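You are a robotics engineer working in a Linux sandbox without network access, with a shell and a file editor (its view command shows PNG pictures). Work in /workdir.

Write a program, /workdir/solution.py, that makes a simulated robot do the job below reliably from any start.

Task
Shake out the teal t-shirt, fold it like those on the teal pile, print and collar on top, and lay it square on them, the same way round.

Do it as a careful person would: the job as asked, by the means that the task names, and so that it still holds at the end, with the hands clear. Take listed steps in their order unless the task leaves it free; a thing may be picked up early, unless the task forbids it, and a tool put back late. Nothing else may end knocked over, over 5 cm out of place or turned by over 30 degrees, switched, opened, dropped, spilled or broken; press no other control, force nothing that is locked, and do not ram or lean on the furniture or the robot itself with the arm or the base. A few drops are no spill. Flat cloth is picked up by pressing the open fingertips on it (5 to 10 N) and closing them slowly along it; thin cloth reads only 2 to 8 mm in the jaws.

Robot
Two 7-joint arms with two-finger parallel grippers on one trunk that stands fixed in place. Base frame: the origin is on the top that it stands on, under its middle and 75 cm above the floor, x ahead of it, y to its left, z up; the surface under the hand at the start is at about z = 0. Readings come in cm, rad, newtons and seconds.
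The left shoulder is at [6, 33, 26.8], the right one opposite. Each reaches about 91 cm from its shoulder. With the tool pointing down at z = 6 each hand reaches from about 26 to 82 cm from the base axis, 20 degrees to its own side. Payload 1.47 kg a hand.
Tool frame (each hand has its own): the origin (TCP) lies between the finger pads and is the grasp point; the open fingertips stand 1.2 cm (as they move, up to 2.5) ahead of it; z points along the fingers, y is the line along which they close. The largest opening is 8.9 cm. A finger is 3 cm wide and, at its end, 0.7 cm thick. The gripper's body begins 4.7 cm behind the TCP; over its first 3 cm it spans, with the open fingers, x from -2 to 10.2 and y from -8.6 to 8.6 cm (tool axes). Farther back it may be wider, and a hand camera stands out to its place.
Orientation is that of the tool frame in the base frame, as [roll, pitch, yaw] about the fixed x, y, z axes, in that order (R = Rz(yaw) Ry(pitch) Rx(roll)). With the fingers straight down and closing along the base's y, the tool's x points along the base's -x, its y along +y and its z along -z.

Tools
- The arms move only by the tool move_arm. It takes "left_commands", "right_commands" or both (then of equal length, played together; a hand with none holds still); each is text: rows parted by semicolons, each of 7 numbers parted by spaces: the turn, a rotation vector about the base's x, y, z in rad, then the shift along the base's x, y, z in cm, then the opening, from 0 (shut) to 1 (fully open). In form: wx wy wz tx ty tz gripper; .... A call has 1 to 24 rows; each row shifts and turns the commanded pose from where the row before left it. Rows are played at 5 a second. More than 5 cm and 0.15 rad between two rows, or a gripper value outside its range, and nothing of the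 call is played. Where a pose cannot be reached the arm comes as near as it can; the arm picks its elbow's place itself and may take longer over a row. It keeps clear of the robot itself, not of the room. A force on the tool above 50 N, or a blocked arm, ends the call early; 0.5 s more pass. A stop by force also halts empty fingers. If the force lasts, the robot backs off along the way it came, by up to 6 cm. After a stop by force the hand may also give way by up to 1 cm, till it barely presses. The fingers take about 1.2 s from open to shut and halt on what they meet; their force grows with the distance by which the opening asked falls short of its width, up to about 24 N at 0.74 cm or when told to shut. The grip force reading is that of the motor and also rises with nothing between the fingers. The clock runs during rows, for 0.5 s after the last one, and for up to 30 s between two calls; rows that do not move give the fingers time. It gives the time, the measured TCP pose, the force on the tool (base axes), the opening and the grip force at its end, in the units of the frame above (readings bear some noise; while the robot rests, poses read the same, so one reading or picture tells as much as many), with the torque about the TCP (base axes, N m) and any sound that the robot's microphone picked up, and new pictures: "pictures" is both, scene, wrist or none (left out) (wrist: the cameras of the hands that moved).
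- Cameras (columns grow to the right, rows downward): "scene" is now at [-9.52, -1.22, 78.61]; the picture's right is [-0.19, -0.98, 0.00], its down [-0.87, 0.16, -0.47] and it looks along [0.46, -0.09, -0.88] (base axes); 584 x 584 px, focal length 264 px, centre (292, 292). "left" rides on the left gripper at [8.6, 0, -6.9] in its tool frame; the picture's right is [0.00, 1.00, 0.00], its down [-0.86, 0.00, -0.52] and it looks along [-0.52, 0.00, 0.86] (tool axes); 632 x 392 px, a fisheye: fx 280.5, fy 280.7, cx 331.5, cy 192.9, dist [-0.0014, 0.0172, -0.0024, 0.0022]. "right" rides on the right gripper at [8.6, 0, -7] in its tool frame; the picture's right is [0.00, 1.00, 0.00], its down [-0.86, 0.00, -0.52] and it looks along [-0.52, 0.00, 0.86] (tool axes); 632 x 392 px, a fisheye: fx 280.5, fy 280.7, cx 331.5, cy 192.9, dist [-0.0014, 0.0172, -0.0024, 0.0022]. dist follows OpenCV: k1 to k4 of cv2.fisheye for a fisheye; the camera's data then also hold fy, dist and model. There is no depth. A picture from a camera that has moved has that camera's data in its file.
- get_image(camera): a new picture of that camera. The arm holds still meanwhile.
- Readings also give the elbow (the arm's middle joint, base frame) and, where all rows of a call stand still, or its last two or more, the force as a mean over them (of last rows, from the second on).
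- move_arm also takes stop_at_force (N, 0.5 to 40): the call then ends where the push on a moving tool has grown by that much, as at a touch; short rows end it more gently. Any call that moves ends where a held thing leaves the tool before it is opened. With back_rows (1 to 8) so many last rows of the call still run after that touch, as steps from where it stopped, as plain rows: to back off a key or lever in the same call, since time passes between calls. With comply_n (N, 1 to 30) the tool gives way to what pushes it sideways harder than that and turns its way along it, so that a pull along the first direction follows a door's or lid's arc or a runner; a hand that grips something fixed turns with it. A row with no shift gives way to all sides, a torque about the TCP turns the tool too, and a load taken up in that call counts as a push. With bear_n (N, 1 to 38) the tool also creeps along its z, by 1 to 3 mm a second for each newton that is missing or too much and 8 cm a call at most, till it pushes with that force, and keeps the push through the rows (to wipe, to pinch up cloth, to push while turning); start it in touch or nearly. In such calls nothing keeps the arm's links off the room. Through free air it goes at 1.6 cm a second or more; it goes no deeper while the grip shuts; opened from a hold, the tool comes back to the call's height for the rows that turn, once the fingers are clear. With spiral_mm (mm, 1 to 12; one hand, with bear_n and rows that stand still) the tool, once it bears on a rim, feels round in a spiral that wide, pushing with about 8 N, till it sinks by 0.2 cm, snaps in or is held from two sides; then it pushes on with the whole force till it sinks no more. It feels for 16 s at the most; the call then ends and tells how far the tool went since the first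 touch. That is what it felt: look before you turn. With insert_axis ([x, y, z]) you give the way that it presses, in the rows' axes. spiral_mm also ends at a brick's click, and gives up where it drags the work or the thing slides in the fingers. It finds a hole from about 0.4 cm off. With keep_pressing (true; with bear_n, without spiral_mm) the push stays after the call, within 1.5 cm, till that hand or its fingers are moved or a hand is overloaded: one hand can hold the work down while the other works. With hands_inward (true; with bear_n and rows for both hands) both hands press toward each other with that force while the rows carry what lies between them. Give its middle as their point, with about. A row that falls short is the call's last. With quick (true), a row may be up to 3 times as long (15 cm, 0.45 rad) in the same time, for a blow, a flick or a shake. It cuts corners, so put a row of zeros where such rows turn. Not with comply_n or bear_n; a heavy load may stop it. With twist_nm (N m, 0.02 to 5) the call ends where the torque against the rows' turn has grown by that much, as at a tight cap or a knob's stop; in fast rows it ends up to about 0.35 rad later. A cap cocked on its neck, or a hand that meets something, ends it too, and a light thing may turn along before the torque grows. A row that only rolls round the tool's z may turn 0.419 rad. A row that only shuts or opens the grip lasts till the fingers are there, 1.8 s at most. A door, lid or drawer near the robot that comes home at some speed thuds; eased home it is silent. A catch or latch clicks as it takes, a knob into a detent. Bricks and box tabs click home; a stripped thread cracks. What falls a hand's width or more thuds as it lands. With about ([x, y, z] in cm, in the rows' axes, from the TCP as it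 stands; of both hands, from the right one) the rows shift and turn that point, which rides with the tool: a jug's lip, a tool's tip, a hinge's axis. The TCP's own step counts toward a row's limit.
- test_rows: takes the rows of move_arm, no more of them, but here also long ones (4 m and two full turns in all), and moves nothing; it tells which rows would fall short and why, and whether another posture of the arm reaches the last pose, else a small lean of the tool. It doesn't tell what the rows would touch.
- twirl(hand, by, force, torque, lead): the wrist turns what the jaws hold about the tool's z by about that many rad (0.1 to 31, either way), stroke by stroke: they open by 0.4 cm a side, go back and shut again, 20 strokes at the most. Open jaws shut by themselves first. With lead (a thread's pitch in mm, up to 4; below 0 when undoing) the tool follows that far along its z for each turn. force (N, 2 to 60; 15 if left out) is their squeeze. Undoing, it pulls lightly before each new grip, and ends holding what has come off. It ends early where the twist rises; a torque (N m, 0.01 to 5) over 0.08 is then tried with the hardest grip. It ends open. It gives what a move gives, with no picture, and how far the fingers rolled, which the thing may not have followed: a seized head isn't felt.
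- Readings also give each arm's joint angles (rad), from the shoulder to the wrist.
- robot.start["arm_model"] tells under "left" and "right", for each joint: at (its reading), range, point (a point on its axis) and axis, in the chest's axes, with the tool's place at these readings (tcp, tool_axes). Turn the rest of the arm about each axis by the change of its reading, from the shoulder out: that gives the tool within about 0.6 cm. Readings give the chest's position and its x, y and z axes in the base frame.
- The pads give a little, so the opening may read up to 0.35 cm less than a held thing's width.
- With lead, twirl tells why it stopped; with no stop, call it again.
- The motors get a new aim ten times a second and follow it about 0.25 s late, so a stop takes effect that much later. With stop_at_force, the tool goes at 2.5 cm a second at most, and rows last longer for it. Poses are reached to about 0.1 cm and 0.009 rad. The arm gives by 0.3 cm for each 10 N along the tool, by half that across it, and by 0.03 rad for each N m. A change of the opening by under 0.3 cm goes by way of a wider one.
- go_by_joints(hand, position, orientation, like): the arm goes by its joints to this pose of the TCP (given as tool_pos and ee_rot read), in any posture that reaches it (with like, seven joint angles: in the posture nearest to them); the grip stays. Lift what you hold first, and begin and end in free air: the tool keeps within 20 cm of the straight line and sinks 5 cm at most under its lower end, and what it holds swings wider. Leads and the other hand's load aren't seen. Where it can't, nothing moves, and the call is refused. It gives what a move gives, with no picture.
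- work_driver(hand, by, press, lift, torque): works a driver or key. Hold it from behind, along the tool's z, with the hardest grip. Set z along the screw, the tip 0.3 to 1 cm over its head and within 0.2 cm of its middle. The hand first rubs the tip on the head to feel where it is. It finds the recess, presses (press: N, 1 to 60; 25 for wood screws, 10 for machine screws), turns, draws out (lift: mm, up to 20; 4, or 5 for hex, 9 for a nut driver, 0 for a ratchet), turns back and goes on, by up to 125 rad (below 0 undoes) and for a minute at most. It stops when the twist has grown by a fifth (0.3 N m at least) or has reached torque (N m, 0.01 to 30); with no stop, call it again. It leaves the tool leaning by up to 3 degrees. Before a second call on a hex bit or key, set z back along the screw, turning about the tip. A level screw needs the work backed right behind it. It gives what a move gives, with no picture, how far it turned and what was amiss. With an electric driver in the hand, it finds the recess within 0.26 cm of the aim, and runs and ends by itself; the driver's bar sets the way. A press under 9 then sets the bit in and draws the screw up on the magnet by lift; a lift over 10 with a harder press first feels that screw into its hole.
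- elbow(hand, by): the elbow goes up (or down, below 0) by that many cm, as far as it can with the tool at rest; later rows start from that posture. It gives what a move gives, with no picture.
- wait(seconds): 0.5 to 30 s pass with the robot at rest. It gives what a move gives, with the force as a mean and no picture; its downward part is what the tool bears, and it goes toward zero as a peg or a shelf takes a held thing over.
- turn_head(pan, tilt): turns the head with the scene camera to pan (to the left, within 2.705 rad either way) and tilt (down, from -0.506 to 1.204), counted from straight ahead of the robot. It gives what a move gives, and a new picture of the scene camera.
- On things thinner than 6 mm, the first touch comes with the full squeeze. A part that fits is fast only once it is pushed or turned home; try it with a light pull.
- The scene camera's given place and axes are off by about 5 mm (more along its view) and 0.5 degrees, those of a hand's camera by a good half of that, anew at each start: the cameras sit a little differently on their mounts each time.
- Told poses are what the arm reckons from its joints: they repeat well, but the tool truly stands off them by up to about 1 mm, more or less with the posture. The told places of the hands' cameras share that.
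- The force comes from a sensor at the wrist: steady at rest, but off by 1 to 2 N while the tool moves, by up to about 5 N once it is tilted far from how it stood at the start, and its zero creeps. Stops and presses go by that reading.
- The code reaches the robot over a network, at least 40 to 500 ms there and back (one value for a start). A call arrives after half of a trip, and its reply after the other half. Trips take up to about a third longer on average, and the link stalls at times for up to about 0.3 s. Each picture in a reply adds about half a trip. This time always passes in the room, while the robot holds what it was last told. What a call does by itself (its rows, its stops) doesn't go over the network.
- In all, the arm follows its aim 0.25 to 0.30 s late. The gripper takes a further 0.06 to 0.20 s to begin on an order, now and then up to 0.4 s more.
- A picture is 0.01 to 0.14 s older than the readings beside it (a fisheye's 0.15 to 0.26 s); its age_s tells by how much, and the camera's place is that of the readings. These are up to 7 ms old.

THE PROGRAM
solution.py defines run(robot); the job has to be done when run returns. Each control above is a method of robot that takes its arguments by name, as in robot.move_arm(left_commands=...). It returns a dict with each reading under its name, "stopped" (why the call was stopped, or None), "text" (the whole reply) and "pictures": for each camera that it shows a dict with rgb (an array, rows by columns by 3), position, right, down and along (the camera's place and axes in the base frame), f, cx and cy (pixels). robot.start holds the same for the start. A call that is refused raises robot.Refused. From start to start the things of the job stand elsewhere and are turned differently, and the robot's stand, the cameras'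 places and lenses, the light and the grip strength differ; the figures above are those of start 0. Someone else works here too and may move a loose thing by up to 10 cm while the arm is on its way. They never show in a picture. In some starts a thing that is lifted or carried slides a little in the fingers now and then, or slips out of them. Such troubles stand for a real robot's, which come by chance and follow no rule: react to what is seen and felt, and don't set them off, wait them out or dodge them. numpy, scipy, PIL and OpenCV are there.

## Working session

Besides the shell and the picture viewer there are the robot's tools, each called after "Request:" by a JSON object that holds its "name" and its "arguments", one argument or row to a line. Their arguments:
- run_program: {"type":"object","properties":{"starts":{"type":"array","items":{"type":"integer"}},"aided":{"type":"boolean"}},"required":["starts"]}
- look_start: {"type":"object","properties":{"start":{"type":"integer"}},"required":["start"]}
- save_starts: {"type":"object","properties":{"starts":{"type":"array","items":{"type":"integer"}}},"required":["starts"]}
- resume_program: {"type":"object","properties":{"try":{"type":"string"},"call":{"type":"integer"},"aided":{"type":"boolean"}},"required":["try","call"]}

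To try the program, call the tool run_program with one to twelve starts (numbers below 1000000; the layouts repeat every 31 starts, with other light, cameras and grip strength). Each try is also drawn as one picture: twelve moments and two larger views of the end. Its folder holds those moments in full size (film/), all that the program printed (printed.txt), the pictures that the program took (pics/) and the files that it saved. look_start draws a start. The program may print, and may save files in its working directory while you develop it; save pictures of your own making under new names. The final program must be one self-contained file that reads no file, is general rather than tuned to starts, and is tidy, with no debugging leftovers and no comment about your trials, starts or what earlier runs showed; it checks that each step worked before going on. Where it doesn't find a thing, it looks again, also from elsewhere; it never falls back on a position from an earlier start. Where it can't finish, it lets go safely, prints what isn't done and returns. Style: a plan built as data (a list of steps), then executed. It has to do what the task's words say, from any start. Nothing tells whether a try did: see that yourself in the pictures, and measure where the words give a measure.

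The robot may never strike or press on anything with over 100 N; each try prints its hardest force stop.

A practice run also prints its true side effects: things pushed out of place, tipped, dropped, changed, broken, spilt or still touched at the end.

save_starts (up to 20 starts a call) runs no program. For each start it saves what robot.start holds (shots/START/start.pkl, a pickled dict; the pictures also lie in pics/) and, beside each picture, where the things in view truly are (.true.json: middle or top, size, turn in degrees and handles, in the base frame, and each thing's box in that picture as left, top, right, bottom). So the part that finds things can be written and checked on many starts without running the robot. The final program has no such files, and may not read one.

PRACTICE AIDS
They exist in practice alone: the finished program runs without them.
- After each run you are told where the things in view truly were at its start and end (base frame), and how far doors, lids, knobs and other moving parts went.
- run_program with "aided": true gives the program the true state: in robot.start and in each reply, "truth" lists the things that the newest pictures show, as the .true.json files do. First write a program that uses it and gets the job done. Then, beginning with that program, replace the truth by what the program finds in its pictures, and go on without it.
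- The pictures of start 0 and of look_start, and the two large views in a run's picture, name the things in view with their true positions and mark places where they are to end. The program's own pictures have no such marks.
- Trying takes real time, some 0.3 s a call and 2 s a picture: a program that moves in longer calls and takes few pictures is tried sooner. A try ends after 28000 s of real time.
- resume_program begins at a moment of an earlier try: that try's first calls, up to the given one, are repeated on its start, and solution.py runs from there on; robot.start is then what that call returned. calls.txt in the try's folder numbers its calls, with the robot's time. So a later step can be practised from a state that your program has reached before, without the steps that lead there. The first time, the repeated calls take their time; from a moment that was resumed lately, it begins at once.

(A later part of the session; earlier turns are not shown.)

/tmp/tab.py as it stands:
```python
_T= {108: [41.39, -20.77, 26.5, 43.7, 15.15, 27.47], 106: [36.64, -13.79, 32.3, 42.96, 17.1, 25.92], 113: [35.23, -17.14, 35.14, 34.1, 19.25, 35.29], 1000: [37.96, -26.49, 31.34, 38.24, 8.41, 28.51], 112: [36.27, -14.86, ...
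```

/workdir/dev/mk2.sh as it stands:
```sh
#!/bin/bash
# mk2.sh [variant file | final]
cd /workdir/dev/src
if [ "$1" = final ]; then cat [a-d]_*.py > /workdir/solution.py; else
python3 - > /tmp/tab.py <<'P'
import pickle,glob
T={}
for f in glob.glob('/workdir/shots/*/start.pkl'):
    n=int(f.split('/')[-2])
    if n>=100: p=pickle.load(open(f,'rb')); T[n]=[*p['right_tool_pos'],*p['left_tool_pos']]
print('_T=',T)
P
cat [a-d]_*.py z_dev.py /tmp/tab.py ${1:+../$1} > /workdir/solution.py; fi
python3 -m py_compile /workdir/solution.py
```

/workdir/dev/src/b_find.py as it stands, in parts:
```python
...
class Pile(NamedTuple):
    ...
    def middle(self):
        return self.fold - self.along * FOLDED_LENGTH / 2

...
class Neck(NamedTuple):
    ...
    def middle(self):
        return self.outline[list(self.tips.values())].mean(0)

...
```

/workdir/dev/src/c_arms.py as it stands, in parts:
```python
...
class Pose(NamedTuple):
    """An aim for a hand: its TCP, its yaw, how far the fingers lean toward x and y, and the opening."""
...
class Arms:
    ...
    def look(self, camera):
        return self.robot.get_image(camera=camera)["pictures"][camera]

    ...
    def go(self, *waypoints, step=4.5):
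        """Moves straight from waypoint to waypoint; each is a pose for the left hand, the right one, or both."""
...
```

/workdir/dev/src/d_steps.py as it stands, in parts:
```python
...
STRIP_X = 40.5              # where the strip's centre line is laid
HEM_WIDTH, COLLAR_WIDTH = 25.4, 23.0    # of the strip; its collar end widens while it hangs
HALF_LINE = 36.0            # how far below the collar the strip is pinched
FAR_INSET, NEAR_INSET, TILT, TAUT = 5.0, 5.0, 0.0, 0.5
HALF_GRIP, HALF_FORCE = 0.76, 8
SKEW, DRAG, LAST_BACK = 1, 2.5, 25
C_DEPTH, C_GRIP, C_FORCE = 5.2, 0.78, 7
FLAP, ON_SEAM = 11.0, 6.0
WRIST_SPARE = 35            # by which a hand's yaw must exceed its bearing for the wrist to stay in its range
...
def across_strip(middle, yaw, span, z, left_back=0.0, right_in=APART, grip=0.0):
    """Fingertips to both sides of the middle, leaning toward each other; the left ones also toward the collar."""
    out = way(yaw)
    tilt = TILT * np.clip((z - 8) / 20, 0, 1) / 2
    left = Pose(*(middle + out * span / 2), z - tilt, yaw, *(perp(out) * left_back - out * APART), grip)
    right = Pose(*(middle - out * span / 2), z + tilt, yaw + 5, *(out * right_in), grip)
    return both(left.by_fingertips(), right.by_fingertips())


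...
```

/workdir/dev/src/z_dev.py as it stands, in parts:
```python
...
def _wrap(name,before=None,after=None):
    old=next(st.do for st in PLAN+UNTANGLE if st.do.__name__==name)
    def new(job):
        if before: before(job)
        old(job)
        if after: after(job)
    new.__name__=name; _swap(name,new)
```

```bash
cd /workdir/dev; cat src/z_dev.py; echo ------; cat v5.py; echo ------; cat v2.py; echo -----; cat fake3.py; echo ----; cat toy.py; ls /workdir; ls /workdir/*/ | head -60
```

```text
# ================= development wrapper =================
import time as _time, sys as _sys, traceback as _tb, json as _json
_print=print; _LOG=open('log.txt','w')
def print(*a,**k): _print(*a,file=_LOG,flush=True)
np.set_printoptions(precision=1, suppress=True, linewidth=200)
class _Enough(Exception): pass
class _Proxy:
    def __init__(s,r): s._r=r; s.start=r.start; s.Refused=r.Refused; s.t0=_time.time(); s.n=0; s.t=0; s.hook=None
    def __getattr__(s,name):
        f=getattr(s._r,name)
        def call(**kw):
            fr=_sys._getframe(); names=[]
            while fr: names.append(fr.f_code.co_name); fr=fr.f_back
            tag=next((n for n in names if n in _STEPS),'?')
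            if s.hook: s.hook(tag,name,kw)
            try: L=f(**kw)
            except s.Refused as e: print('REFUSED',tag,name,e); raise
            s.n+=1; s.t=L.get('time_s',0)
            if name=='get_image': print(f'#{s.n} {tag} look',kw['camera']); return L
            print(f"#{s.n} [{L['time_s']:.1f}/{_time.time()-s.t0:.0f}] {tag} {name if name!='move_arm' else 'pinch' if 'bear_n' in kw else ''}:",*[f"{h[0]}{np.array(L[h+'_tool_pos'])} w{L[h+'_width']:.2f} F{np.array(L[h+'_force'])} e{np.round(L[h+'_elbow']).astype(int)} q7 {L[h+'_joint angles'][6]:.1f}" for h in HANDS],'STOP '+str(L['stopped']) if L.get('stopped') else '')
            for t in L.get('truth') or []:
                if t['name']=='teal t-shirt': print('   truth',_json.dumps({k:v for k,v in t.items() if k not in('name','box')}))
            return L
        return call
_STEPS={st.do.__name__ for st in PLAN+UNTANGLE}|{'back_off'}
_run=run
def _variant(S,proxy): pass
def run(robot):
    S=min(_T,key=lambda s:sum(abs(a-b) for a,b in zip(_T[s],[*robot.start['right_tool_pos'],*robot.start['left_tool_pos']])))
    p=_Proxy(robot); print('layout',S); _variant(S,p)
    try: _run(p)
    except _Enough: print('enough')
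    except Exception: print(_tb.format_exc()); raise
_mp=measure_pile
def measure_pile(pic): r=_mp(pic); print('pile',np.round(r.fold,2).tolist(),round(heading(r.along),2)); return r
_fs=find_strip
def find_strip(o):
    r=_fs(o); print('strip collar',r.collar,'dir %.1f L %.1f'%(heading(r.along),r.length),*['%d:%.1f/%.1f'%(s,*[(e-r.collar)@perp(r.along) for e in r.edges(s)]) for s in (8,20,35,50,63)]); return r
_st=still_there
def still_there(picture,outline,spot):
    r=_st(picture,outline,spot)
    if not r: print('still_there False')
    return r
_fn=find_neck
def find_neck(o):
    r=_fn(o); print('neck',r.middle); return r
def _swap(name,new):
    for steps in (PLAN,UNTANGLE):
        for k,st in enumerate(steps):
            steps[k]=st._replace(do=new if st.do.__name__==name else st.do,again_from=tuple(new if f.__name__==name else f for f in st.again_from))
def _wrap(name,before=None,after=None):
    old=next(st.do for st in PLAN+UNTANGLE if st.do.__name__==name)
    def new(job):
        if before: before(job)
        old(job)
        if after: after(job)
    new.__name__=name; _swap(name,new)
------
def _variant(S,proxy):
    g=[1,1,0,1,1,1,0,0,0,1,0]; k=(S-105)%12
    row=[0]*11 if k==11 else g[-k:]+g[:-k] if k else g
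    F=dict(FAR_INSET=(4.8,6.0),NEAR_INSET=(3.8,4.9),TILT=(0,2.0),DRAG=(2.5,4.5),SKEW=(0.5,3))
    V={n:v[b] for (n,v),b in zip(F.items(),row)}
    globals().update(V); print('variant',' '.join(f'{k[0]}={v}' for k,v in V.items()))
    def hook(tag,name,kw):
        if tag in ('draw_out','take_off_pile','back_off'): raise _Enough
    proxy.hook=hook
    def side(job):
        a=job.arms; y=job.pile.middle[1]
        a.go({'right':Pose(38,y-27,15,90,0,25,1)}); a.look('right')
        a.go({'right':Pose(44,y-45,26,90,0,0,1)})
        for s in (-1,1):
            a.go({'left':Pose(42,y+s*14,30,180,grip=1)}); a.look('left')
    _wrap('inspect',before=side)
------
def _variant(S,proxy):
    V={105:dict(DRAG=0),106:{},107:dict(DRAG=5),108:dict(SKEW=0),109:dict(HALF_INSET=5.,COLLAR_WIDTH=24.8),
       110:dict(DRAG=0,HALF_INSET=5.,COLLAR_WIDTH=24.8,HALF_GRIP=.75,HALF_FORCE=7),111:dict(HALF_GRIP=.7,HALF_FORCE=7)}.get(S,{})
    globals().update(V); print('variant',' '.join(f'{k[-6:]}={v}' for k,v in V.items()))
    drop={112:('left','spread'),113:('right','spread'),114:('left','fold_sides'),116:('right','fold_sides'),115:('mid','take_by_side')}.get(S)
    def hook(tag,name,kw):
        if drop and proxy.t>185: raise _Enough
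        if name=='move_arm' and tag in('back_off','draw_out','lay_open') and max(kw.get(h+'_commands','').count(';') for h in HANDS)>6: kw['pictures']='scene'
    proxy.hook=hook
    done=[]
    def induce(job):
        if done: return
        done.append(1); a=job.arms
        if drop[0]=='mid':
            a.swing(both(Pose(44,job.lane+40,30),Pose(42,job.lane-10,24)))
            job.take({'right':Pose(36,job.outline[:,1].mean()-5,6,grip=.7)}); a.go({'right':a.aim['right'].but(z=30)})
            _swap_ways(); raise Trouble('induced')
        if drop[1]=='fold_sides': a.go(job.abreast(50,20,job.span),job.abreast(49.5,54,job.span+2,20))
        a.let_go(hands=[drop[0]]); raise Trouble('induced')
    def _swap_ways(): pass
    if drop:
        if drop[0]=='mid': PLAN[1]=PLAN[1]._replace(again_from=(draw_out,survey,survey,draw_out))
        _wrap(drop[1],before=induce)
        def stop(job):
            if done: raise _Enough
        if drop[1]!='fold_sides': _wrap('fold_sides',before=stop)
        else: _wrap('take_by_fold_line',after=stop)
    else:
        def look(job):
            a=job.arms; y=job.pile.middle[1]
            a.go(both(Pose(47,y+3,30,120,grip=1),Pose(44,y-35,26,95,grip=1)),{'left':Pose(45,y,40,180,grip=1)}); a.look('left')
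        _wrap('pat_flat',before=look)
        def side(job):
            a=job.arms; y=job.pile.middle[1]
            a.go({'right':Pose(38,y-27,15,90,0,25,1)}); a.look('right')
            if S==105: job.robot.turn_head(pan=0,tilt=0.)
        _wrap('inspect',before=side)
        PLAN[-1]=PLAN[-1]._replace(again_from=())
        UNTANGLE[-1]=UNTANGLE[-1]._replace(again_from=())
-----
"""dry run: pictures of run 013, synthetic outlines in the recovery"""
import sys,glob; sys.path.insert(0,'/workdir/dev')
from fake import *; from vw import load
n=int(sys.argv[1]); src=int(sys.argv[2]) if len(sys.argv)>2 else 0
class F2(Fake):
    def __init__(s):
        super().__init__(n); s.P={c:[load(f) for f in sorted(glob.glob(f'/workdir/runs/013_start{src}/pics/*_{c}.png'))] for c in('left','right','scene')}
    def reply(s):
        r=super().reply()
        for h in s.q: r[h+'_width']=max(s.w[h],.7)
        return r
    def get_image(s,camera):
        fr=sys._getframe(); names=[]
        while fr: names.append(fr.f_code.co_name); fr=fr.f_back
        k={'take_by_side':1,'take_by_fold_line':3,'take_by_half_line':5,'inspect':7}
        k=next((k[x] for x in names if x in k),1)+('take' in names); s.names=names
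        r=s.reply(); r['pictures']={camera:s.P[camera][min(k,len(s.P[camera])-1)]}; return r
    def elbow(s,hand,by): return s.reply()
G={}; exec(compile(open('/workdir/solution.py').read(),'solution.py','exec'),G)
F=F2(); so=G['shirt_outline']; cnt=[0]
def shirt_outline(p,pile):
    lane=pile.middle[1]-50.8
    if 'take_by_shoulder' in F.names: P=[(60,lane+25),(28,lane+12),(33,lane-8),(45,lane-33),(58,lane-33)]
    elif 'draw_out' in F.names or 'take_by_ends' in F.names:
        cnt[0]+='end_pinch' not in F.names
        P=[[(44,lane+24),(34,lane),(44,-8),(52,lane)],[(45,lane-12),(37,lane-25),(47,lane-62),(54,lane-25)],[(44,lane+15),(36,lane-10),(47,lane-62),(55,lane-10)]][min(cnt[0]-1,2)]
    else: return so(p,pile)
    return G['outlines'](G['filled'](np.array(P,float)),10)[0]
G['shirt_outline']=shirt_outline
G['run'](F)
----
import numpy as np
half=[(0,1.7),(7.4,0),(18.5,4.5),(35.5,16),(29,27),(22.7,24),(22.7,68)]
poly=np.array(half+[(-x,y) for x,y in half[:0:-1]]+[half[0]],float)
d=np.r_[0,np.cumsum(np.linalg.norm(np.diff(poly,axis=0),axis=1))]; s=np.arange(0,d[-1],.5)
P=np.stack([np.interp(s,d,poly[:,k]) for k in(0,1)],1)
def name(p):
    N={'neck':(0,1.7),'tip':(7.4,0),'sh':(18.5,4.5),'sl':(35.5,16),'sl2':(29,27),'pit':(22.7,24),'side':(22.7,46),'C':(22.7,68),'hem':(0,68)}
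    k=min(N,key=lambda n:np.hypot(abs(p[0])-N[n][0],p[1]-N[n][1])); return k+('+' if p[0]>0 else '-')
def lay(L,R,rx_wide=35):
    span=np.linalg.norm(L-R); e=(L-R)/span; u=(P-R)@e; w=(P-R)@np.array([-e[1],e[0]]); v=np.abs(w)
    for out,u0 in((u<0,0),(u>span,span)):
        r=np.hypot(u-u0,v); v=np.where(out,r,v); u=np.where(out,u0+.25*(u-u0),u)
    rx=23.5 if span<64 else rx_wide; dx=19-rx; a=np.array([dx,np.sqrt(span**2-dx**2)])/span; n=np.array([a[1],-a[0]])
    return np.array([rx,0])+u[:,None]*a+v[:,None]*n,np.sign(w),span,(P-R)@e
def flat(L,R):
    Q,w,span,u=lay(L,R); nk=(np.abs(P[:,0])<14)&(P[:,1]<5)
    if len(set(w[nk]))>1 or Q[nk,0].max()>59.5: return 0
    big=w[nk][0]; small=(w!=big)
    if small.any() and Q[small,0].max()>42: return 0
    m=u[nk].mean()
    return 1 if m<span*.25 else -1 if m>span*.75 else 0
def walk(L,R,hand,k):
    Q,*_=lay(L,R); sc=Q[:,0]+k*(1 if hand=='l' else -1)*Q[:,1]+np.random.randn(len(Q))*.3; sc[Q[:,0]>56]=-1e9
    p=P[np.argmax(sc)]; return (p,R) if hand=='l' else (L,p)
def lowest(p): return P[np.argmax(np.linalg.norm(P-p,axis=1))]
seam=[np.array(a) for a in((7.4,0),(13,2.3),(18.5,4.5),(27,10),(35.5,16))]; C=np.array([-22.7,68])
for k in (.5,1):
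  for order in ('lrlrlr','rlrlrl'):
    print('k',k,order)
    for A in seam:
      for L,R in((C,A),(A,C)):
        t=[f'({name(L)},{name(R)})']
        for h in order:
            if flat(L,R): break
            L,R=walk(L,R,h,k); t.append(f'({name(L)},{name(R)} {np.linalg.norm(L-R):.0f})')
        print('  ',flat(L,R),*t)
__pycache__
dev
pics
runs
shots
solution.py
start0
view
/workdir/__pycache__/:
solution.cpython-313.pyc

/workdir/dev/:
cloth
e1.py
e10.py
e11.py
e12.py
e13.py
e14.py
e15.py
e16.py
e2.py
e3.py
e4.py
e5.py
e6.py
e7.py
e8.py
e9.py
fake.py
fake2.py
fake3.py
head.py
kin.py
lib.py
mk.sh
mk2.sh
p1.py
sheet0.py
src
src_013
t.py
toy.py
v1.py
v2.py
v3.py
v4.py
v5.py
vis.py
vw.py

/workdir/pics/:

/workdir/runs/:
002_start1
004_start0
005_start0
006_start0
006_start2
007_start0
007_start2
008_start0
008_start13
008_start3
008_start9
009_start0
009_start13
009_start3
```

```bash
cd /workdir/dev; cat e12.py; echo -----; cat e13.py; echo -----; cat e15.py; echo ----; cat e9.py; echo ----; cat e16.py
```

```text
import re,glob,json,sys,numpy as np
from vw import *
run=int(sys.argv[1]); ims=[]
np.set_printoptions(precision=1,suppress=True,linewidth=200)
for d in sorted(glob.glob(f'/workdir/runs/{run:03d}_start*'),key=lambda d:int(d.split('start')[1])):
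    s=d.split('start')[1]; log=open(d+'/log.txt').read(); L=log.split('\n')
    var=(re.findall(r'variant (.*)',log) or [''])[0]
    W=[];p=''
    for l in L:
        m=re.match(r'#\d+ \[.*?\] (\S+) .*? w([\d.]+) .*? w([\d.]+)',l)
        if m and float(m[2])<1.2 and float(m[3])<1.2 and ('pinch' in l or m[1] in('spread','fold_sides','halve')):
            w=f'{m[2][2:]}/{m[3][2:]}'
            if 'pinch' in l: W.append('| '+w)
            elif not W[-1].endswith(w): W.append(w)
    f=[i for i,l in enumerate(L) if ' fold_sides :' in l]
    t=json.loads(L[f[3]+1][9:]) if len(f)>3 and 'truth' in L[f[3]+1] else None
    T=[json.loads(l[9:]) for l in L if l.startswith('   truth')]
    print(s,var,*W); print('   ',*[l[6:] for l in L if l.startswith('strip')], *(['| hemx %.1f %.1f neck %.1f'%(t['own_corners'][0][0],t['own_corners'][1][0],t['neck'][0]),'top',T[-1]['top_z']] if t else []))
    for l in L:
        if re.match('Could|Not|REF|Trace',l) or 'STOP' in l: print('    ',l[:200])
    m=re.findall(r'pile \[([\d.]+), ([\d.]+)\]',log)
    if not m: continue
    y=float(m[-1][1])
    best=[f for f in sorted(glob.glob(d+'/pics/*_left.png')) if abs(load(f)['position'][1]-y)<4 and load(f)['position'][2]>40]
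    if len(best)<2: continue
    im=np.ascontiguousarray(bright(topview(load(best[-1]),5.0,box=(14,60,y-20,y+20),res=9.),.6))
    cv2.rectangle(im,(int((20-13.25)*9),int((60-54.3)*9)),(int((20+13.25)*9),int((60-20)*9)),(255,0,0),1)
    ims.append(label(im,f'{s} {var}'))
save('v.jpg',grid(ims,4))
-----
import re,glob,json,sys,numpy as np
np.set_printoptions(precision=1,suppress=True,linewidth=200)
run=int(sys.argv[1])
for d in sorted(glob.glob(f'/workdir/runs/{run:03d}_start*'),key=lambda d:int(d.split('start')[1])):
    s=d.split('start')[1]; log=open(d+'/log.txt').read(); L=log.split('\n')
    var=(re.findall(r'variant (.*)',log) or [''])[0]
    T=[json.loads(l[9:]) for l in L if l.startswith('   truth')]
    if not T: continue
    m=re.findall(r'pile \[([\d.]+), ([\d.]+)\]',log)
    if not m: continue
    yp=min((41.4,36.4,31.4),key=lambda y:abs(y-float(m[-1][1])))
    t=T[-1]; a=np.radians(1); R=np.array([[np.cos(a),np.sin(a)],[-np.sin(a),np.cos(a)]])
    f=lambda p:R@(np.array(p[:2])-(36.7,yp))
    C=np.array([f(c) for c in t['corners']]); far=C[C[:,0]>0]; near=C[C[:,0]<0]
    far=far[np.argsort(far[:,1])]; near=near[np.argsort(near[:,1])]
    print(s,'far',far.ravel(),'near',near.ravel(),'W %.1f %.1f'%(np.ptp(far[:,1]),np.ptp(near[:,1])),'neck',f(t['neck']),'hem',f(t['own_corners'][0]),f(t['own_corners'][1]),'top',t['top_z'],'pilefold',m[-1],var)
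-----
"""edges from straight above each side"""
import re,glob,json,sys,numpy as np
from vw import *
G={}; exec(open('src/a_base.py').read()+open('src/b_find.py').read(),G)
np.set_printoptions(precision=1,suppress=True,linewidth=200)
run=int(sys.argv[1]); ims=[]; R=[]
al=np.array([np.cos(np.radians(1)),np.sin(np.radians(1))]); ac=G['perp'](al)
def profile(p,mid,side,z):
    o=G['outlines'](G['teal_mask'](G['top_view'](p,z))&G['filled'](G['Pile'](mid+al*17.2,al).corners(8)))[0]
    s,t=(o-mid)@al,(o-mid)@ac
    return np.array([(side*t[np.abs(s-k)<1.5]).max() for k in (15,9,3,-3,-9,-13)]),(side*t).max(),s.min(),s.max()
for d in sorted(glob.glob(f'/workdir/runs/{run:03d}_start*'),key=lambda d:int(d.split('start')[1])):
    s=d.split('start')[1]; log=open(d+'/log.txt').read()
    var=(re.findall(r'variant (.*)',log) or [''])[0]
    m=re.findall(r'pile \[([\d.]+), ([\d.]+)\]',log)
    if not m: continue
    yp=min((41.4,36.4,31.4),key=lambda y:abs(y-float(m[-1][1]))); mid=np.array([36.7,yp])
    P=[load(f) for f in sorted(glob.glob(d+'/pics/*_left.png'))]
    ov=[p for p in P if abs(p['position'][1]-yp)<4 and p['position'][2]>40]
    sd={k:[p for p in P if abs(p['position'][1]-yp-14*k)<2.5 and 33<p['position'][2]<40 and p['position'][0]>48] for k in(-1,1)}
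    if len(ov)<2 or not sd[1]: print(s,'incomplete'); continue
    l,lm,*_=profile(sd[1][-1],mid,1,5.5); r,rm,s0,s1=profile(sd[-1][-1],mid,-1,5.5)
    _,pl,p0,p1=profile(ov[0],mid,1,3.4); _,pr,_,_=profile(ov[0],mid,-1,3.4)
    _,_,s0,s1=profile(ov[-1],mid,1,4.6)
    T=[json.loads(x[9:]) for x in log.split('\n') if x.startswith('   truth')]
    nk=(np.array(T[-1]['neck'][:2])-mid)@ac if T else np.nan
    st=np.array(re.findall(r'\d+:(-[\d.]+)/([\d.]+)',log)[-5:],float); w=st[:,1]-st[:,0]
    print(s,var,'| L',l,'R',r,'max %.1f %.1f W %.1f (pile %.1f %.1f) s %.1f %.1f (%.1f %.1f) neck %.1f'%(lm,rm,lm+rm,pl,pr,s0,s1,p0,p1,nk),'strip',w[[0,2,4]],st[0])
    R.append(([float(x.split('=')[1]) for x in var.split()],[lm,rm,lm+rm,lm+rm-w[1],l[0]+r[0],nk]))
    im=np.ascontiguousarray(bright(topview(ov[-1],5.5,box=(14,60,yp-20,yp+20),res=9.),.6))
    cv2.rectangle(im,(int((20-13.25)*9),int((60-54.3)*9)),(int((20+13.25)*9),int((60-20)*9)),(255,0,0),1)
    ims.append(label(im,f'{s} {var}'))
save('v.jpg',grid(ims,4))
try:
    X=np.array([r[0] for r in R]); Y=np.array([r[1] for r in R]); print('mean  left right W flare Wfold neck',Y.mean(0),'sd',Y.std(0))
    for k in range(X.shape[1]):
        hi=X[:,k]>X[:,k].min()
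        if hi.any(): print(var.split()[k].split('=')[0],Y[hi].mean(0)-Y[~hi].mean(0))
except Exception as e: print(e)
----
import sys
from vw import *
run=int(sys.argv[1]); S=[int(a) for a in sys.argv[2:]]
ims=[]
for s in S:
    d=glob.glob(f'/workdir/runs/{run:03d}_start{s}')[0]
    p=load(sorted(glob.glob(d+'/pics/*_right.png'))[-1])
    im=bright(p['rgb'],.6)[::-1,::-1][60:260,120:480]
    ims.append(label(cv2.resize(im,None,fx=1.45,fy=1.45,interpolation=cv2.INTER_CUBIC),str(s)))
save('v.jpg',grid(ims,3))
----
"""e16.py RUN starts: all scene/right pictures after the first 'Could', as top views"""
import re,sys
from vw import *
run=int(sys.argv[1]); cams=sys.argv[2].split(','); ims=[]
for s in sys.argv[3:]:
    d=f'/workdir/runs/{run:03d}_start{s}'
    L=[l for l in open(d+'/log.txt').read().split('\n') if not l.startswith('   truth')]
    k=next(i for i,l in enumerate(L) if l.startswith('Could'))
    looks={c:[(i,l) for i,l in enumerate(L) if re.match(r'#\d+ \S+ look '+c,l)] for c in cams}
    sel=[]
    for c in cams:
        F=sorted(glob.glob(d+f'/pics/*_{c}.png'))[1:]
        if len(F)!=len(looks[c]): print(s,c,len(F),len(looks[c])); continue
        sel+=[(i,l,f) for (i,l),f in zip(looks[c],F) if i>k]
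    for i,l,f in sorted(sel):
        p=load(f)
        if p['position'][2]<25: continue
        ims.append(label(bright(topview(p,.4,box=(5,70,-85,45),res=3.),.6),s+' '+l.replace('look ','')))
print(len(ims)); save('v.jpg',grid(ims[:28],4))
```

```bash
cd /workdir/dev; cp -r src src_021; python3 - <<'P'
import re
s=open('src/d_steps.py').read()
s=s.replace("HEM_WIDTH, COLLAR_WIDTH = 25.4, 23.0","HEM_WIDTH, COLLAR_WIDTH = 25.4, 23.6")
s=s.replace("FAR_INSET, NEAR_INSET, TILT, TAUT = 5.0, 5.0, 0.0, 0.5","FAR_INSET, NEAR_INSET, TAUT = 4.5, 3.9, 0.5")
s=s.replace("SKEW, DRAG, LAST_BACK = 1, 2.5, 25","SKEW, DRAG, LAST_BACK = 1.3, 3.2, 25")
s=s.replace("FLAP, ON_SEAM = 11.0, 6.0","FLAP, ON_SEAM = 11.0, 6.4")
s=s.replace("    tilt = TILT * np.clip((z - 8) / 20, 0, 1) / 2\n","").replace("z - tilt","z").replace("z + tilt","z")
open('src/d_steps.py','w').write(s)
P
cat > v6.py <<'P'
def _variant(S,proxy):
    def hook(tag,name,kw):
        if tag in ('draw_out','take_off_pile'): raise _Enough
    proxy.hook=hook
    def side(job):
        a=job.arms; y=job.pile.middle[1]
        a.go({'right':Pose(38,y-27,15,90,0,25,1)}); a.look('right')
        a.go({'right':Pose(44,y-45,26,90,0,0,1)})
        for s in (-1,1):
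            a.go({'left':Pose(42,y+s*14,30,180,grip=1)}); a.look('left')
    _wrap('inspect',before=side)
P
./mk2.sh v6.py; cd /tmp; python3 /workdir/dev/fake3.py 113 0 | tail -5; tail -5 /tmp/log.txt
```

```text
   !! right short 0.0 q7 2.76 q4 1.37
   !! right short 0.0 q7 2.75 q4 1.53
#50 [92.2/2] ? : l[42.  55.7 30. ] w8.87 F[0. 0. 0.] e[ 6 33 57] q7 -0.6 r[44.  -3.3 26. ] w8.87 F[0. 0. 0.] e[ 11 -29  56] q7 2.2 
#51 ? look left
#52 [93.8/3] inspect : l[45.  41.7 40. ] w8.87 F[0. 0. 0.] e[ 4 32 57] q7 -0.2 r[44.  -3.3 26. ] w8.87 F[0. 0. 0.] e[ 11 -29  56] q7 2.2 
#53 inspect look left
The shirt lies folded on the pile.
```

Request:
{"name": "run_program", "arguments": {
  "starts": [200,201,202,203,204,205,206,207,208,209,210,211]
}}

```text
start 200: the program ran to its end; ended at 115 s after 54 calls; force stops 0; side effects: none; picture: runs/022_start200/film.png
truly, at the start (base frame, cm): teal t-shirt middle [29.4, -1.7, 2.1], its own corners (two of the hem, then the upper outer ends) [[21.9, 1.7, 0.2], [33.9, 21.4, 0.2], [50.0, -14.5, 1.8], [13.5, 7.1, 0.3]], the middle of its top edge [25.9, -23.1, 0.2], 40% lying open; folded teal t-shirt middle [36.7, 41.4, 2.9], turned 91.0 degrees; folded teal t-shirt middle [34.9, 40.9, 0.9], turned 89.0 degrees
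truly, at the end (base frame, cm): teal t-shirt middle [37.3, 42.3, 5.3], its own corners (two of the hem, then the upper outer ends) [[23.6, 35.4, 5.1], [23.1, 45.9, 4.4], [28.6, 40.4, 4.4], [27.7, 46.6, 6.0]], the middle of its top edge [19.2, 43.2, 4.1], 28% lying open; folded teal t-shirt middle [36.7, 41.4, 2.9], turned 91.0 degrees; folded teal t-shirt middle [34.9, 40.9, 0.9], turned 89.0 degrees

start 201: the program ran to its end; ended at 120 s after 54 calls; force stops 0; side effects: none; picture: runs/022_start201/film.png
truly, at the start (base frame, cm): teal t-shirt middle [28.6, -2.1, 2.1], its own corners (two of the hem, then the upper outer ends) [[20.9, 0.9, 0.2], [31.8, 21.2, 0.2], [49.9, -13.7, 1.8], [12.2, 5.7, 0.3]], the middle of its top edge [26.4, -23.7, 0.2], 40% lying open; folded teal t-shirt middle [36.7, 41.4, 2.9], turned 91.0 degrees; folded teal t-shirt middle [34.9, 40.9, 0.9], turned 89.0 degrees; circuit card middle [26.9, -51.5, 4.0], turned 90.0 degrees
truly, at the end (base frame, cm): teal t-shirt middle [38.3, 42.4, 5.3], its own corners (two of the hem, then the upper outer ends) [[25.3, 36.1, 4.1], [23.7, 51.8, 4.1], [29.6, 42.6, 4.5], [29.1, 43.7, 5.0]], the middle of its top edge [20.3, 41.6, 4.1], 28% lying open; folded teal t-shirt middle [36.7, 41.4, 2.9], turned 91.0 degrees; folded teal t-shirt middle [34.9, 40.9, 0.9], turned 89.0 degrees

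start 202: the program ran to its end; ended at 125 s after 55 calls; force stops 0; side effects: none; picture: runs/022_start202/film.png
truly, at the start (base frame, cm): teal t-shirt middle [31.8, -4.8, 2.1], its own corners (two of the hem, then the upper outer ends) [[23.9, -2.4, 0.2], [33.1, 18.7, 0.2], [54.0, -14.6, 1.8], [14.8, 1.7, 0.3]], the middle of its top edge [31.3, -26.4, 0.2], 40% lying open; folded teal t-shirt middle [36.7, 41.4, 2.9], turned 91.0 degrees; folded teal t-shirt middle [34.9, 40.9, 0.9], turned 89.0 degrees; circuit card middle [26.9, -51.5, 4.0], turned 90.0 degrees
truly, at the end (base frame, cm): teal t-shirt middle [36.6, 41.7, 5.3], its own corners (two of the hem, then the upper outer ends) [[24.0, 32.5, 4.5], [23.0, 47.0, 4.8], [27.4, 39.9, 4.5], [26.7, 46.2, 5.8]], the middle of its top edge [18.7, 42.0, 4.1], 29% lying open; folded teal t-shirt middle [36.7, 41.4, 2.9], turned 91.0 degrees; folded teal t-shirt middle [34.9, 40.9, 0.9], turned 89.0 degrees

start 203: the program ran to its end; ended at 120 s after 55 calls; force stops 0; side effects: none; picture: runs/022_start203/film.png
truly, at the start (base frame, cm): teal t-shirt middle [29.7, -3.2, 2.1], its own corners (two of the hem, then the upper outer ends) [[22.0, -0.2, 0.2], [33.0, 20.1, 0.2], [51.0, -14.9, 1.8], [13.3, 4.7, 0.3]], the middle of its top edge [27.4, -24.7, 0.2], 40% lying open; folded teal t-shirt middle [36.7, 41.4, 2.9], turned 91.0 degrees; folded teal t-shirt middle [34.9, 40.9, 0.9], turned 89.0 degrees
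truly, at the end (base frame, cm): teal t-shirt middle [37.3, 41.5, 5.1], its own corners (two of the hem, then the upper outer ends) [[22.8, 31.7, 5.2], [23.1, 48.4, 4.4], [30.3, 39.5, 4.9], [26.2, 40.6, 5.4]], the middle of its top edge [19.6, 43.2, 4.1], 30% lying open; folded teal t-shirt middle [36.7, 41.4, 2.9], turned 91.0 degrees; folded teal t-shirt middle [34.9, 40.9, 0.9], turned 89.0 degrees

start 204: the program ran to its end; ended at 123 s after 53 calls; force stops 0; side effects: none; picture: runs/022_start204/film.png
truly, at the start (base frame, cm): teal t-shirt middle [28.8, -7.4, 2.1], its own corners (two of the hem, then the upper outer ends) [[21.5, -3.5, 0.2], [34.9, 15.4, 0.2], [48.5, -21.5, 1.8], [13.5, 2.4, 0.3]], the middle of its top edge [23.9, -28.5, 0.2], 40% lying open; folded teal t-shirt middle [36.6, 36.4, 2.9], turned 91.0 degrees; folded teal t-shirt middle [34.9, 35.9, 0.9], turned 89.0 degrees
truly, at the end (base frame, cm): teal t-shirt middle [37.7, 37.3, 5.2], its own corners (two of the hem, then the upper outer ends) [[21.8, 28.0, 4.1], [22.5, 42.0, 4.6], [29.8, 35.4, 4.6], [29.5, 42.9, 5.8]], the middle of its top edge [20.5, 37.6, 4.1], 28% lying open; folded teal t-shirt middle [36.7, 36.4, 2.9], turned 91.0 degrees; folded teal t-shirt middle [34.9, 35.9, 0.9], turned 89.0 degrees

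start 205: the program ran to its end; ended at 114 s after 54 calls; force stops 0; side effects: none; picture: runs/022_start205/film.png
truly, at the start (base frame, cm): teal t-shirt middle [32.0, -1.4, 2.1], its own corners (two of the hem, then the upper outer ends) [[24.5, 2.1, 0.2], [36.8, 21.6, 0.2], [52.4, -14.4, 1.8], [16.2, 7.6, 0.3]], the middle of its top edge [28.3, -22.7, 0.2], 40% lying open; folded teal t-shirt middle [36.7, 41.4, 2.9], turned 91.0 degrees; folded teal t-shirt middle [34.9, 40.9, 0.9], turned 89.0 degrees
truly, at the end (base frame, cm): teal t-shirt middle [37.7, 41.4, 5.2], its own corners (two of the hem, then the upper outer ends) [[23.4, 35.3, 4.8], [22.4, 47.3, 4.4], [30.0, 39.6, 4.4], [29.7, 47.3, 6.7]], the middle of its top edge [19.8, 40.5, 4.1], 27% lying open; folded teal t-shirt middle [36.7, 41.4, 2.9], turned 91.0 degrees; folded teal t-shirt middle [34.9, 40.9, 0.9], turned 89.0 degrees

start 206: the program ran to its end; ended at 119 s after 54 calls; force stops 0; side effects: none; picture: runs/022_start206/film.png
truly, at the start (base frame, cm): teal t-shirt middle [31.3, -1.1, 2.1], its own corners (two of the hem, then the upper outer ends) [[23.8, 2.4, 0.2], [36.0, 22.0, 0.2], [51.8, -14.0, 1.8], [15.4, 7.7, 0.3]], the middle of its top edge [27.7, -22.5, 0.2], 40% lying open; folded teal t-shirt middle [36.7, 41.4, 2.9], turned 91.0 degrees; folded teal t-shirt middle [34.9, 40.9, 0.9], turned 89.0 degrees; circuit card middle [26.9, -51.5, 4.0], turned 90.0 degrees
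truly, at the end (base frame, cm): teal t-shirt middle [38.4, 41.7, 5.2], its own corners (two of the hem, then the upper outer ends) [[24.7, 36.2, 4.9], [23.1, 50.6, 4.9], [30.8, 41.0, 4.4], [29.9, 46.7, 6.7]], the middle of its top edge [21.1, 42.2, 4.1], 28% lying open; folded teal t-shirt middle [36.7, 41.4, 2.9], turned 91.0 degrees; folded teal t-shirt middle [34.9, 40.9, 0.9], turned 89.0 degrees

start 207: the program ran to its end; ended at 123 s after 54 calls; force stops 0; side effects: none; picture: runs/022_start207/film.png
truly, at the start (base frame, cm): teal t-shirt middle [27.7, -8.9, 2.1], its own corners (two of the hem, then the upper outer ends) [[19.8, -6.4, 0.2], [29.3, 14.6, 0.2], [49.8, -18.9, 1.8], [10.8, -2.2, 0.3]], the middle of its top edge [27.0, -30.5, 0.2], 40% lying open; folded teal t-shirt middle [36.7, 36.4, 2.9], turned 91.0 degrees
truly, at the end (base frame, cm): teal t-shirt middle [37.7, 36.7, 5.2], its own corners (two of the hem, then the upper outer ends) [[23.8, 28.0, 4.6], [22.5, 40.2, 5.0], [30.1, 34.3, 4.5], [28.7, 42.5, 5.3]], the middle of its top edge [19.9, 37.4, 4.1], 29% lying open; folded teal t-shirt middle [36.7, 36.4, 2.9], turned 91.0 degrees; folded teal t-shirt middle [34.9, 35.9, 0.9], turned 89.0 degrees

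start 208: the program ran to its end; ended at 124 s after 54 calls; force stops 0; side effects: none; picture: runs/022_start208/film.png
truly, at the start (base frame, cm): teal t-shirt middle [28.7, -3.6, 2.1], its own corners (two of the hem, then the upper outer ends) [[21.5, 0.4, 0.2], [34.9, 19.1, 0.2], [48.3, -17.8, 1.8], [13.5, 6.3, 0.3]], the middle of its top edge [23.7, -24.6, 0.2], 40% lying open; folded teal t-shirt middle [36.7, 41.4, 2.9], turned 91.0 degrees; folded teal t-shirt middle [34.9, 40.9, 0.9], turned 89.0 degrees
truly, at the end (base frame, cm): teal t-shirt middle [38.0, 41.1, 5.2], its own corners (two of the hem, then the upper outer ends) [[24.2, 35.1, 4.3], [23.0, 46.6, 4.7], [30.7, 39.6, 4.4], [29.8, 47.5, 6.3]], the middle of its top edge [20.0, 40.6, 4.1], 28% lying open; folded teal t-shirt middle [36.7, 41.4, 2.9], turned 91.0 degrees; folded teal t-shirt middle [34.9, 40.9, 0.9], turned 89.0 degrees

start 209: the program ran to its end; ended at 117 s after 55 calls; force stops 0; side effects: none; picture: runs/022_start209/film.png
truly, at the start (base frame, cm): teal t-shirt middle [27.9, -1.5, 2.1], its own corners (two of the hem, then the upper outer ends) [[20.3, 1.6, 0.2], [31.4, 21.8, 0.2], [49.1, -13.3, 1.8], [11.6, 6.5, 0.3]], the middle of its top edge [25.4, -23.0, 0.2], 40% lying open; folded teal t-shirt middle [36.7, 41.4, 2.9], turned 91.0 degrees; folded teal t-shirt middle [34.9, 40.9, 0.9], turned 89.0 degrees
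truly, at the end (base frame, cm): teal t-shirt middle [37.3, 42.1, 5.1], its own corners (two of the hem, then the upper outer ends) [[24.5, 35.4, 4.2], [23.1, 50.5, 4.4], [27.3, 42.2, 4.6], [27.1, 42.9, 5.2]], the middle of its top edge [18.9, 41.7, 4.1], 30% lying open; folded teal t-shirt middle [36.7, 41.4, 2.9], turned 91.0 degrees; folded teal t-shirt middle [34.9, 40.9, 0.9], turned 89.0 degrees

start 210: the program ran to its end; ended at 113 s after 55 calls; force stops 0; side effects: none; picture: runs/022_start210/film.png
truly, at the start (base frame, cm): teal t-shirt middle [31.0, -4.4, 2.1], its own corners (two of the hem, then the upper outer ends) [[23.1, -2.1, 0.2], [32.1, 19.1, 0.2], [53.2, -14.0, 1.8], [14.0, 1.9, 0.3]], the middle of its top edge [30.7, -26.1, 0.2], 40% lying open; folded teal t-shirt middle [36.7, 41.4, 2.9], turned 91.0 degrees; folded teal t-shirt middle [34.9, 40.9, 0.9], turned 89.0 degrees; circuit card middle [26.9, -51.5, 4.0], turned 90.0 degrees
truly, at the end (base frame, cm): teal t-shirt middle [37.7, 42.1, 5.2], its own corners (two of the hem, then the upper outer ends) [[24.8, 31.6, 4.6], [23.8, 46.1, 4.4], [29.6, 40.7, 4.4], [28.2, 46.9, 5.3]], the middle of its top edge [19.4, 42.8, 4.1], 29% lying open; folded teal t-shirt middle [36.7, 41.4, 2.9], turned 91.0 degrees; folded teal t-shirt middle [34.9, 40.9, 0.9], turned 89.0 degrees

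start 211: the program ran to its end; ended at 112 s after 55 calls; force stops 0; side effects: none; picture: runs/022_start211/film.png
truly, at the start (base frame, cm): teal t-shirt middle [32.2, -2.2, 2.1], its own corners (two of the hem, then the upper outer ends) [[24.6, 1.1, 0.2], [36.4, 20.9, 0.2], [52.9, -14.7, 1.8], [16.1, 6.3, 0.3]], the middle of its top edge [29.0, -23.7, 0.2], 40% lying open; folded teal t-shirt middle [36.7, 41.4, 2.9], turned 91.0 degrees; folded teal t-shirt middle [34.9, 40.9, 0.9], turned 89.0 degrees; circuit card middle [26.9, -51.5, 4.0], turned 90.0 degrees
truly, at the end (base frame, cm): teal t-shirt middle [37.9, 42.5, 5.4], its own corners (two of the hem, then the upper outer ends) [[24.0, 35.7, 4.1], [25.3, 45.5, 4.3], [30.3, 40.4, 4.8], [29.5, 49.3, 6.4]], the middle of its top edge [19.4, 43.4, 4.1], 28% lying open; folded teal t-shirt middle [36.7, 41.4, 2.9], turned 91.0 degrees; folded teal t-shirt middle [34.9, 40.9, 0.9], turned 89.0 degrees
```

```bash
cd /workdir/dev; python3 e15.py 22; python3 e12.py 22 >/tmp/e12.txt; cat /tmp/e12.txt; python3 e15.py 22 >/dev/null
```

```text
200  | L [14.3 14.2 15.3 15.9 15.7 15.5] R [13.6 13.5 13.2 13.3 13.  12.8] max 16.0 13.6 W 29.5 (pile 14.8 12.9) s -18.3 18.1 (-16.8 18.0) neck nan strip [24.3 25.  26.5] [-12.4  11.9]
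201  | L [14.1 14.6 15.4 15.9 15.8 15.4] R [13.9 13.8 13.6 13.6 13.5 13.3] max 16.0 13.9 W 29.9 (pile 14.8 13.6) s -18.0 19.3 (-17.0 18.6) neck nan strip [25.3 26.1 26.8] [-12.6  12.7]
202  | L [13.9 13.9 14.7 15.3 15.5 15.4] R [14.1 14.  13.7 14.  13.9 13.4] max 15.5 14.1 W 29.6 (pile 14.2 13.4) s -19.0 17.5 (-16.8 17.6) neck nan strip [24.6 25.8 27.1] [-12.1  12.5]
203  | L [13.8 13.8 14.3 15.1 15.3 15.4] R [14.4 14.3 14.5 15.2 15.5 15.3] max 15.4 15.5 W 30.9 (pile 13.9 14.0) s -18.7 18.1 (-16.8 18.1) neck nan strip [24.7 26.  28.7] [-11.9  12.8]
204  | L [14.2 14.6 15.4 15.9 16.1 15.5] R [13.9 14.  13.7 13.7 13.7 13.8] max 16.1 14.0 W 30.1 (pile 14.6 13.6) s -17.9 18.1 (-17.1 18.1) neck nan strip [24.9 25.7 26.2] [-12.2  12.7]
205  | L [14.1 13.9 13.8 13.9 14.2 14. ] R [14.2 14.  13.9 14.6 14.9 14.8] max 14.2 14.9 W 29.1 (pile 14.1 13.6) s -19.1 17.4 (-17.2 17.6) neck nan strip [25.5 25.8 26.7] [-11.8  13.7]
206  | L [13.9 13.7 14.2 14.6 14.5 13.6] R [14.3 14.2 13.9 13.9 14.2 13.4] max 14.6 14.3 W 28.9 (pile 13.9 13.6) s -15.9 19.2 (-15.7 18.6) neck nan strip [24.2 25.4 26.7] [-12.   12.2]
207  | L [13.9 14.2 14.6 15.1 15.2 14.9] R [14.1 13.8 13.7 14.4 15.  14.6] max 15.2 15.0 W 30.1 (pile 14.4 13.6) s -18.0 17.8 (-16.8 18.0) neck nan strip [25.2 25.7 26.7] [-11.7  13.5]
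208  | L [13.3 13.  13.1 13.4 13.5 13.3] R [14.7 14.7 14.5 15.4 15.4 15.1] max 13.5 15.4 W 28.9 (pile 13.6 14.2) s -18.3 17.9 (-16.8 17.9) neck nan strip [24.7 25.5 25.8] [-12.   12.7]
209  | L [13.6 13.9 14.8 16.1 16.5 16. ] R [14.4 14.5 14.3 14.6 14.2 13.8] max 16.5 14.6 W 31.1 (pile 13.7 13.8) s -18.8 18.2 (-16.5 18.1) neck nan strip [25.  25.3 26.1] [-12.1  12.9]
210  | L [14.1 14.4 15.3 15.8 16.  15.9] R [14.1 14.  13.9 13.7 14.2 13.5] max 16.0 14.2 W 30.2 (pile 14.2 13.6) s -18.7 17.9 (-16.9 17.9) neck nan strip [24.8 25.2 27.7] [-12.2  12.6]
211  | L [14.3 14.6 15.2 15.6 16.  15.7] R [14.1 14.  13.9 13.8 13.7 13.4] max 16.0 14.1 W 30.1 (pile 14.4 13.5) s -18.7 18.3 (-16.6 18.4) neck nan strip [24.5 25.  26.1] [-11.9  12.6]
mean  left right W flare Wfold neck [15.4 14.5 29.9  4.7 28.1  nan] sd [0.9 0.6 0.7 0.8 0.1 nan]
200  | 44/41 37/37 | 41/37 37/37 37/31 | 71/65 68/61
    collar [ 40.7 -46.2] dir 90.2 L 67.4 8:-12.4/11.9 20:-11.9/12.4 35:-12.5/12.5 50:-12.8/12.4 63:-13.0/13.5
201  | 40/57 36/36 | 40/44 36/44 36/40 | 67/84 67/76
    collar [ 40.7 -46.7] dir 89.1 L 68.5 8:-12.6/12.7 20:-12.3/13.2 35:-12.5/13.6 50:-13.0/13.5 63:-13.1/13.7
202  | 44/40 40/33 | 36/40 | 68/72 64/64
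    collar [ 41.2 -46.2] dir 89.6 L 68.4 8:-12.1/12.5 20:-11.7/13.5 35:-11.9/13.9 50:-12.4/13.6 63:-13.0/14.1
203  | 44/48 40/40 | 44/35 40/35 | 79/55 77/55
    collar [ 41.5 -45.2] dir 89.7 L 67.6 8:-11.9/12.8 20:-11.8/13.5 35:-12.1/13.9 50:-12.8/13.3 63:-13.3/15.4
204  | 49/36 29/32 | 36/36 | 68/72 68/68
    collar [ 40.8 -52. ] dir 89.1 L 68.9 8:-12.2/12.7 20:-12.0/13.5 35:-12.1/13.6 50:-12.4/14.0 63:-12.8/13.4
205  | 44/41 37/37 | 44/37 41/37 | 85/70 70/70
    collar [ 40.9 -47.3] dir 89.2 L 68.9 8:-11.8/13.7 20:-11.5/14.4 35:-11.6/14.2 50:-11.7/14.8 63:-12.2/14.5
206  | 40/40 36/32 | 36/36 | 76/67 71/67
    collar [ 40.9 -45. ] dir 89.4 L 68.3 8:-12.0/12.2 20:-11.6/13.2 35:-12.0/13.4 50:-12.1/13.4 63:-12.7/14.0
207  | 36/39 27/36 | 39/36 36/36 | 75/72 69/69
    collar [ 41.5 -51. ] dir 89.5 L 68.5 8:-11.7/13.5 20:-11.4/14.1 35:-11.6/14.1 50:-12.0/14.5 63:-12.2/14.5
208  | 37/44 31/37 | 51/37 48/37 | 88/82 75/75
    collar [ 40.9 -46.6] dir 89.2 L 68.0 8:-12.0/12.7 20:-11.7/13.6 35:-12.0/13.5 50:-12.1/13.5 63:-12.1/13.7
209  | 45/53 25/45 | 40/35 35/35 | 80/85 75/80
    collar [ 41.4 -44.6] dir 89.4 L 66.9 8:-12.1/12.9 20:-11.8/13.5 35:-12.0/13.3 50:-12.0/13.5 63:-12.3/13.8
210  | 42/49 30/42 | 46/46 42/46 42/42 | 80/65 72/57
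    collar [ 40.8 -45.5] dir 89.1 L 66.9 8:-12.2/12.6 20:-11.8/13.4 35:-11.9/13.3 50:-12.3/13.2 63:-13.0/14.7
211  | 43/50 36/32 | 40/36 36/32 | 79/68 76/68
    collar [ 40.9 -45.3] dir 89.4 L 67.0 8:-11.9/12.6 20:-11.6/12.9 35:-12.1/12.9 50:-12.3/12.9 63:-12.3/13.8
```

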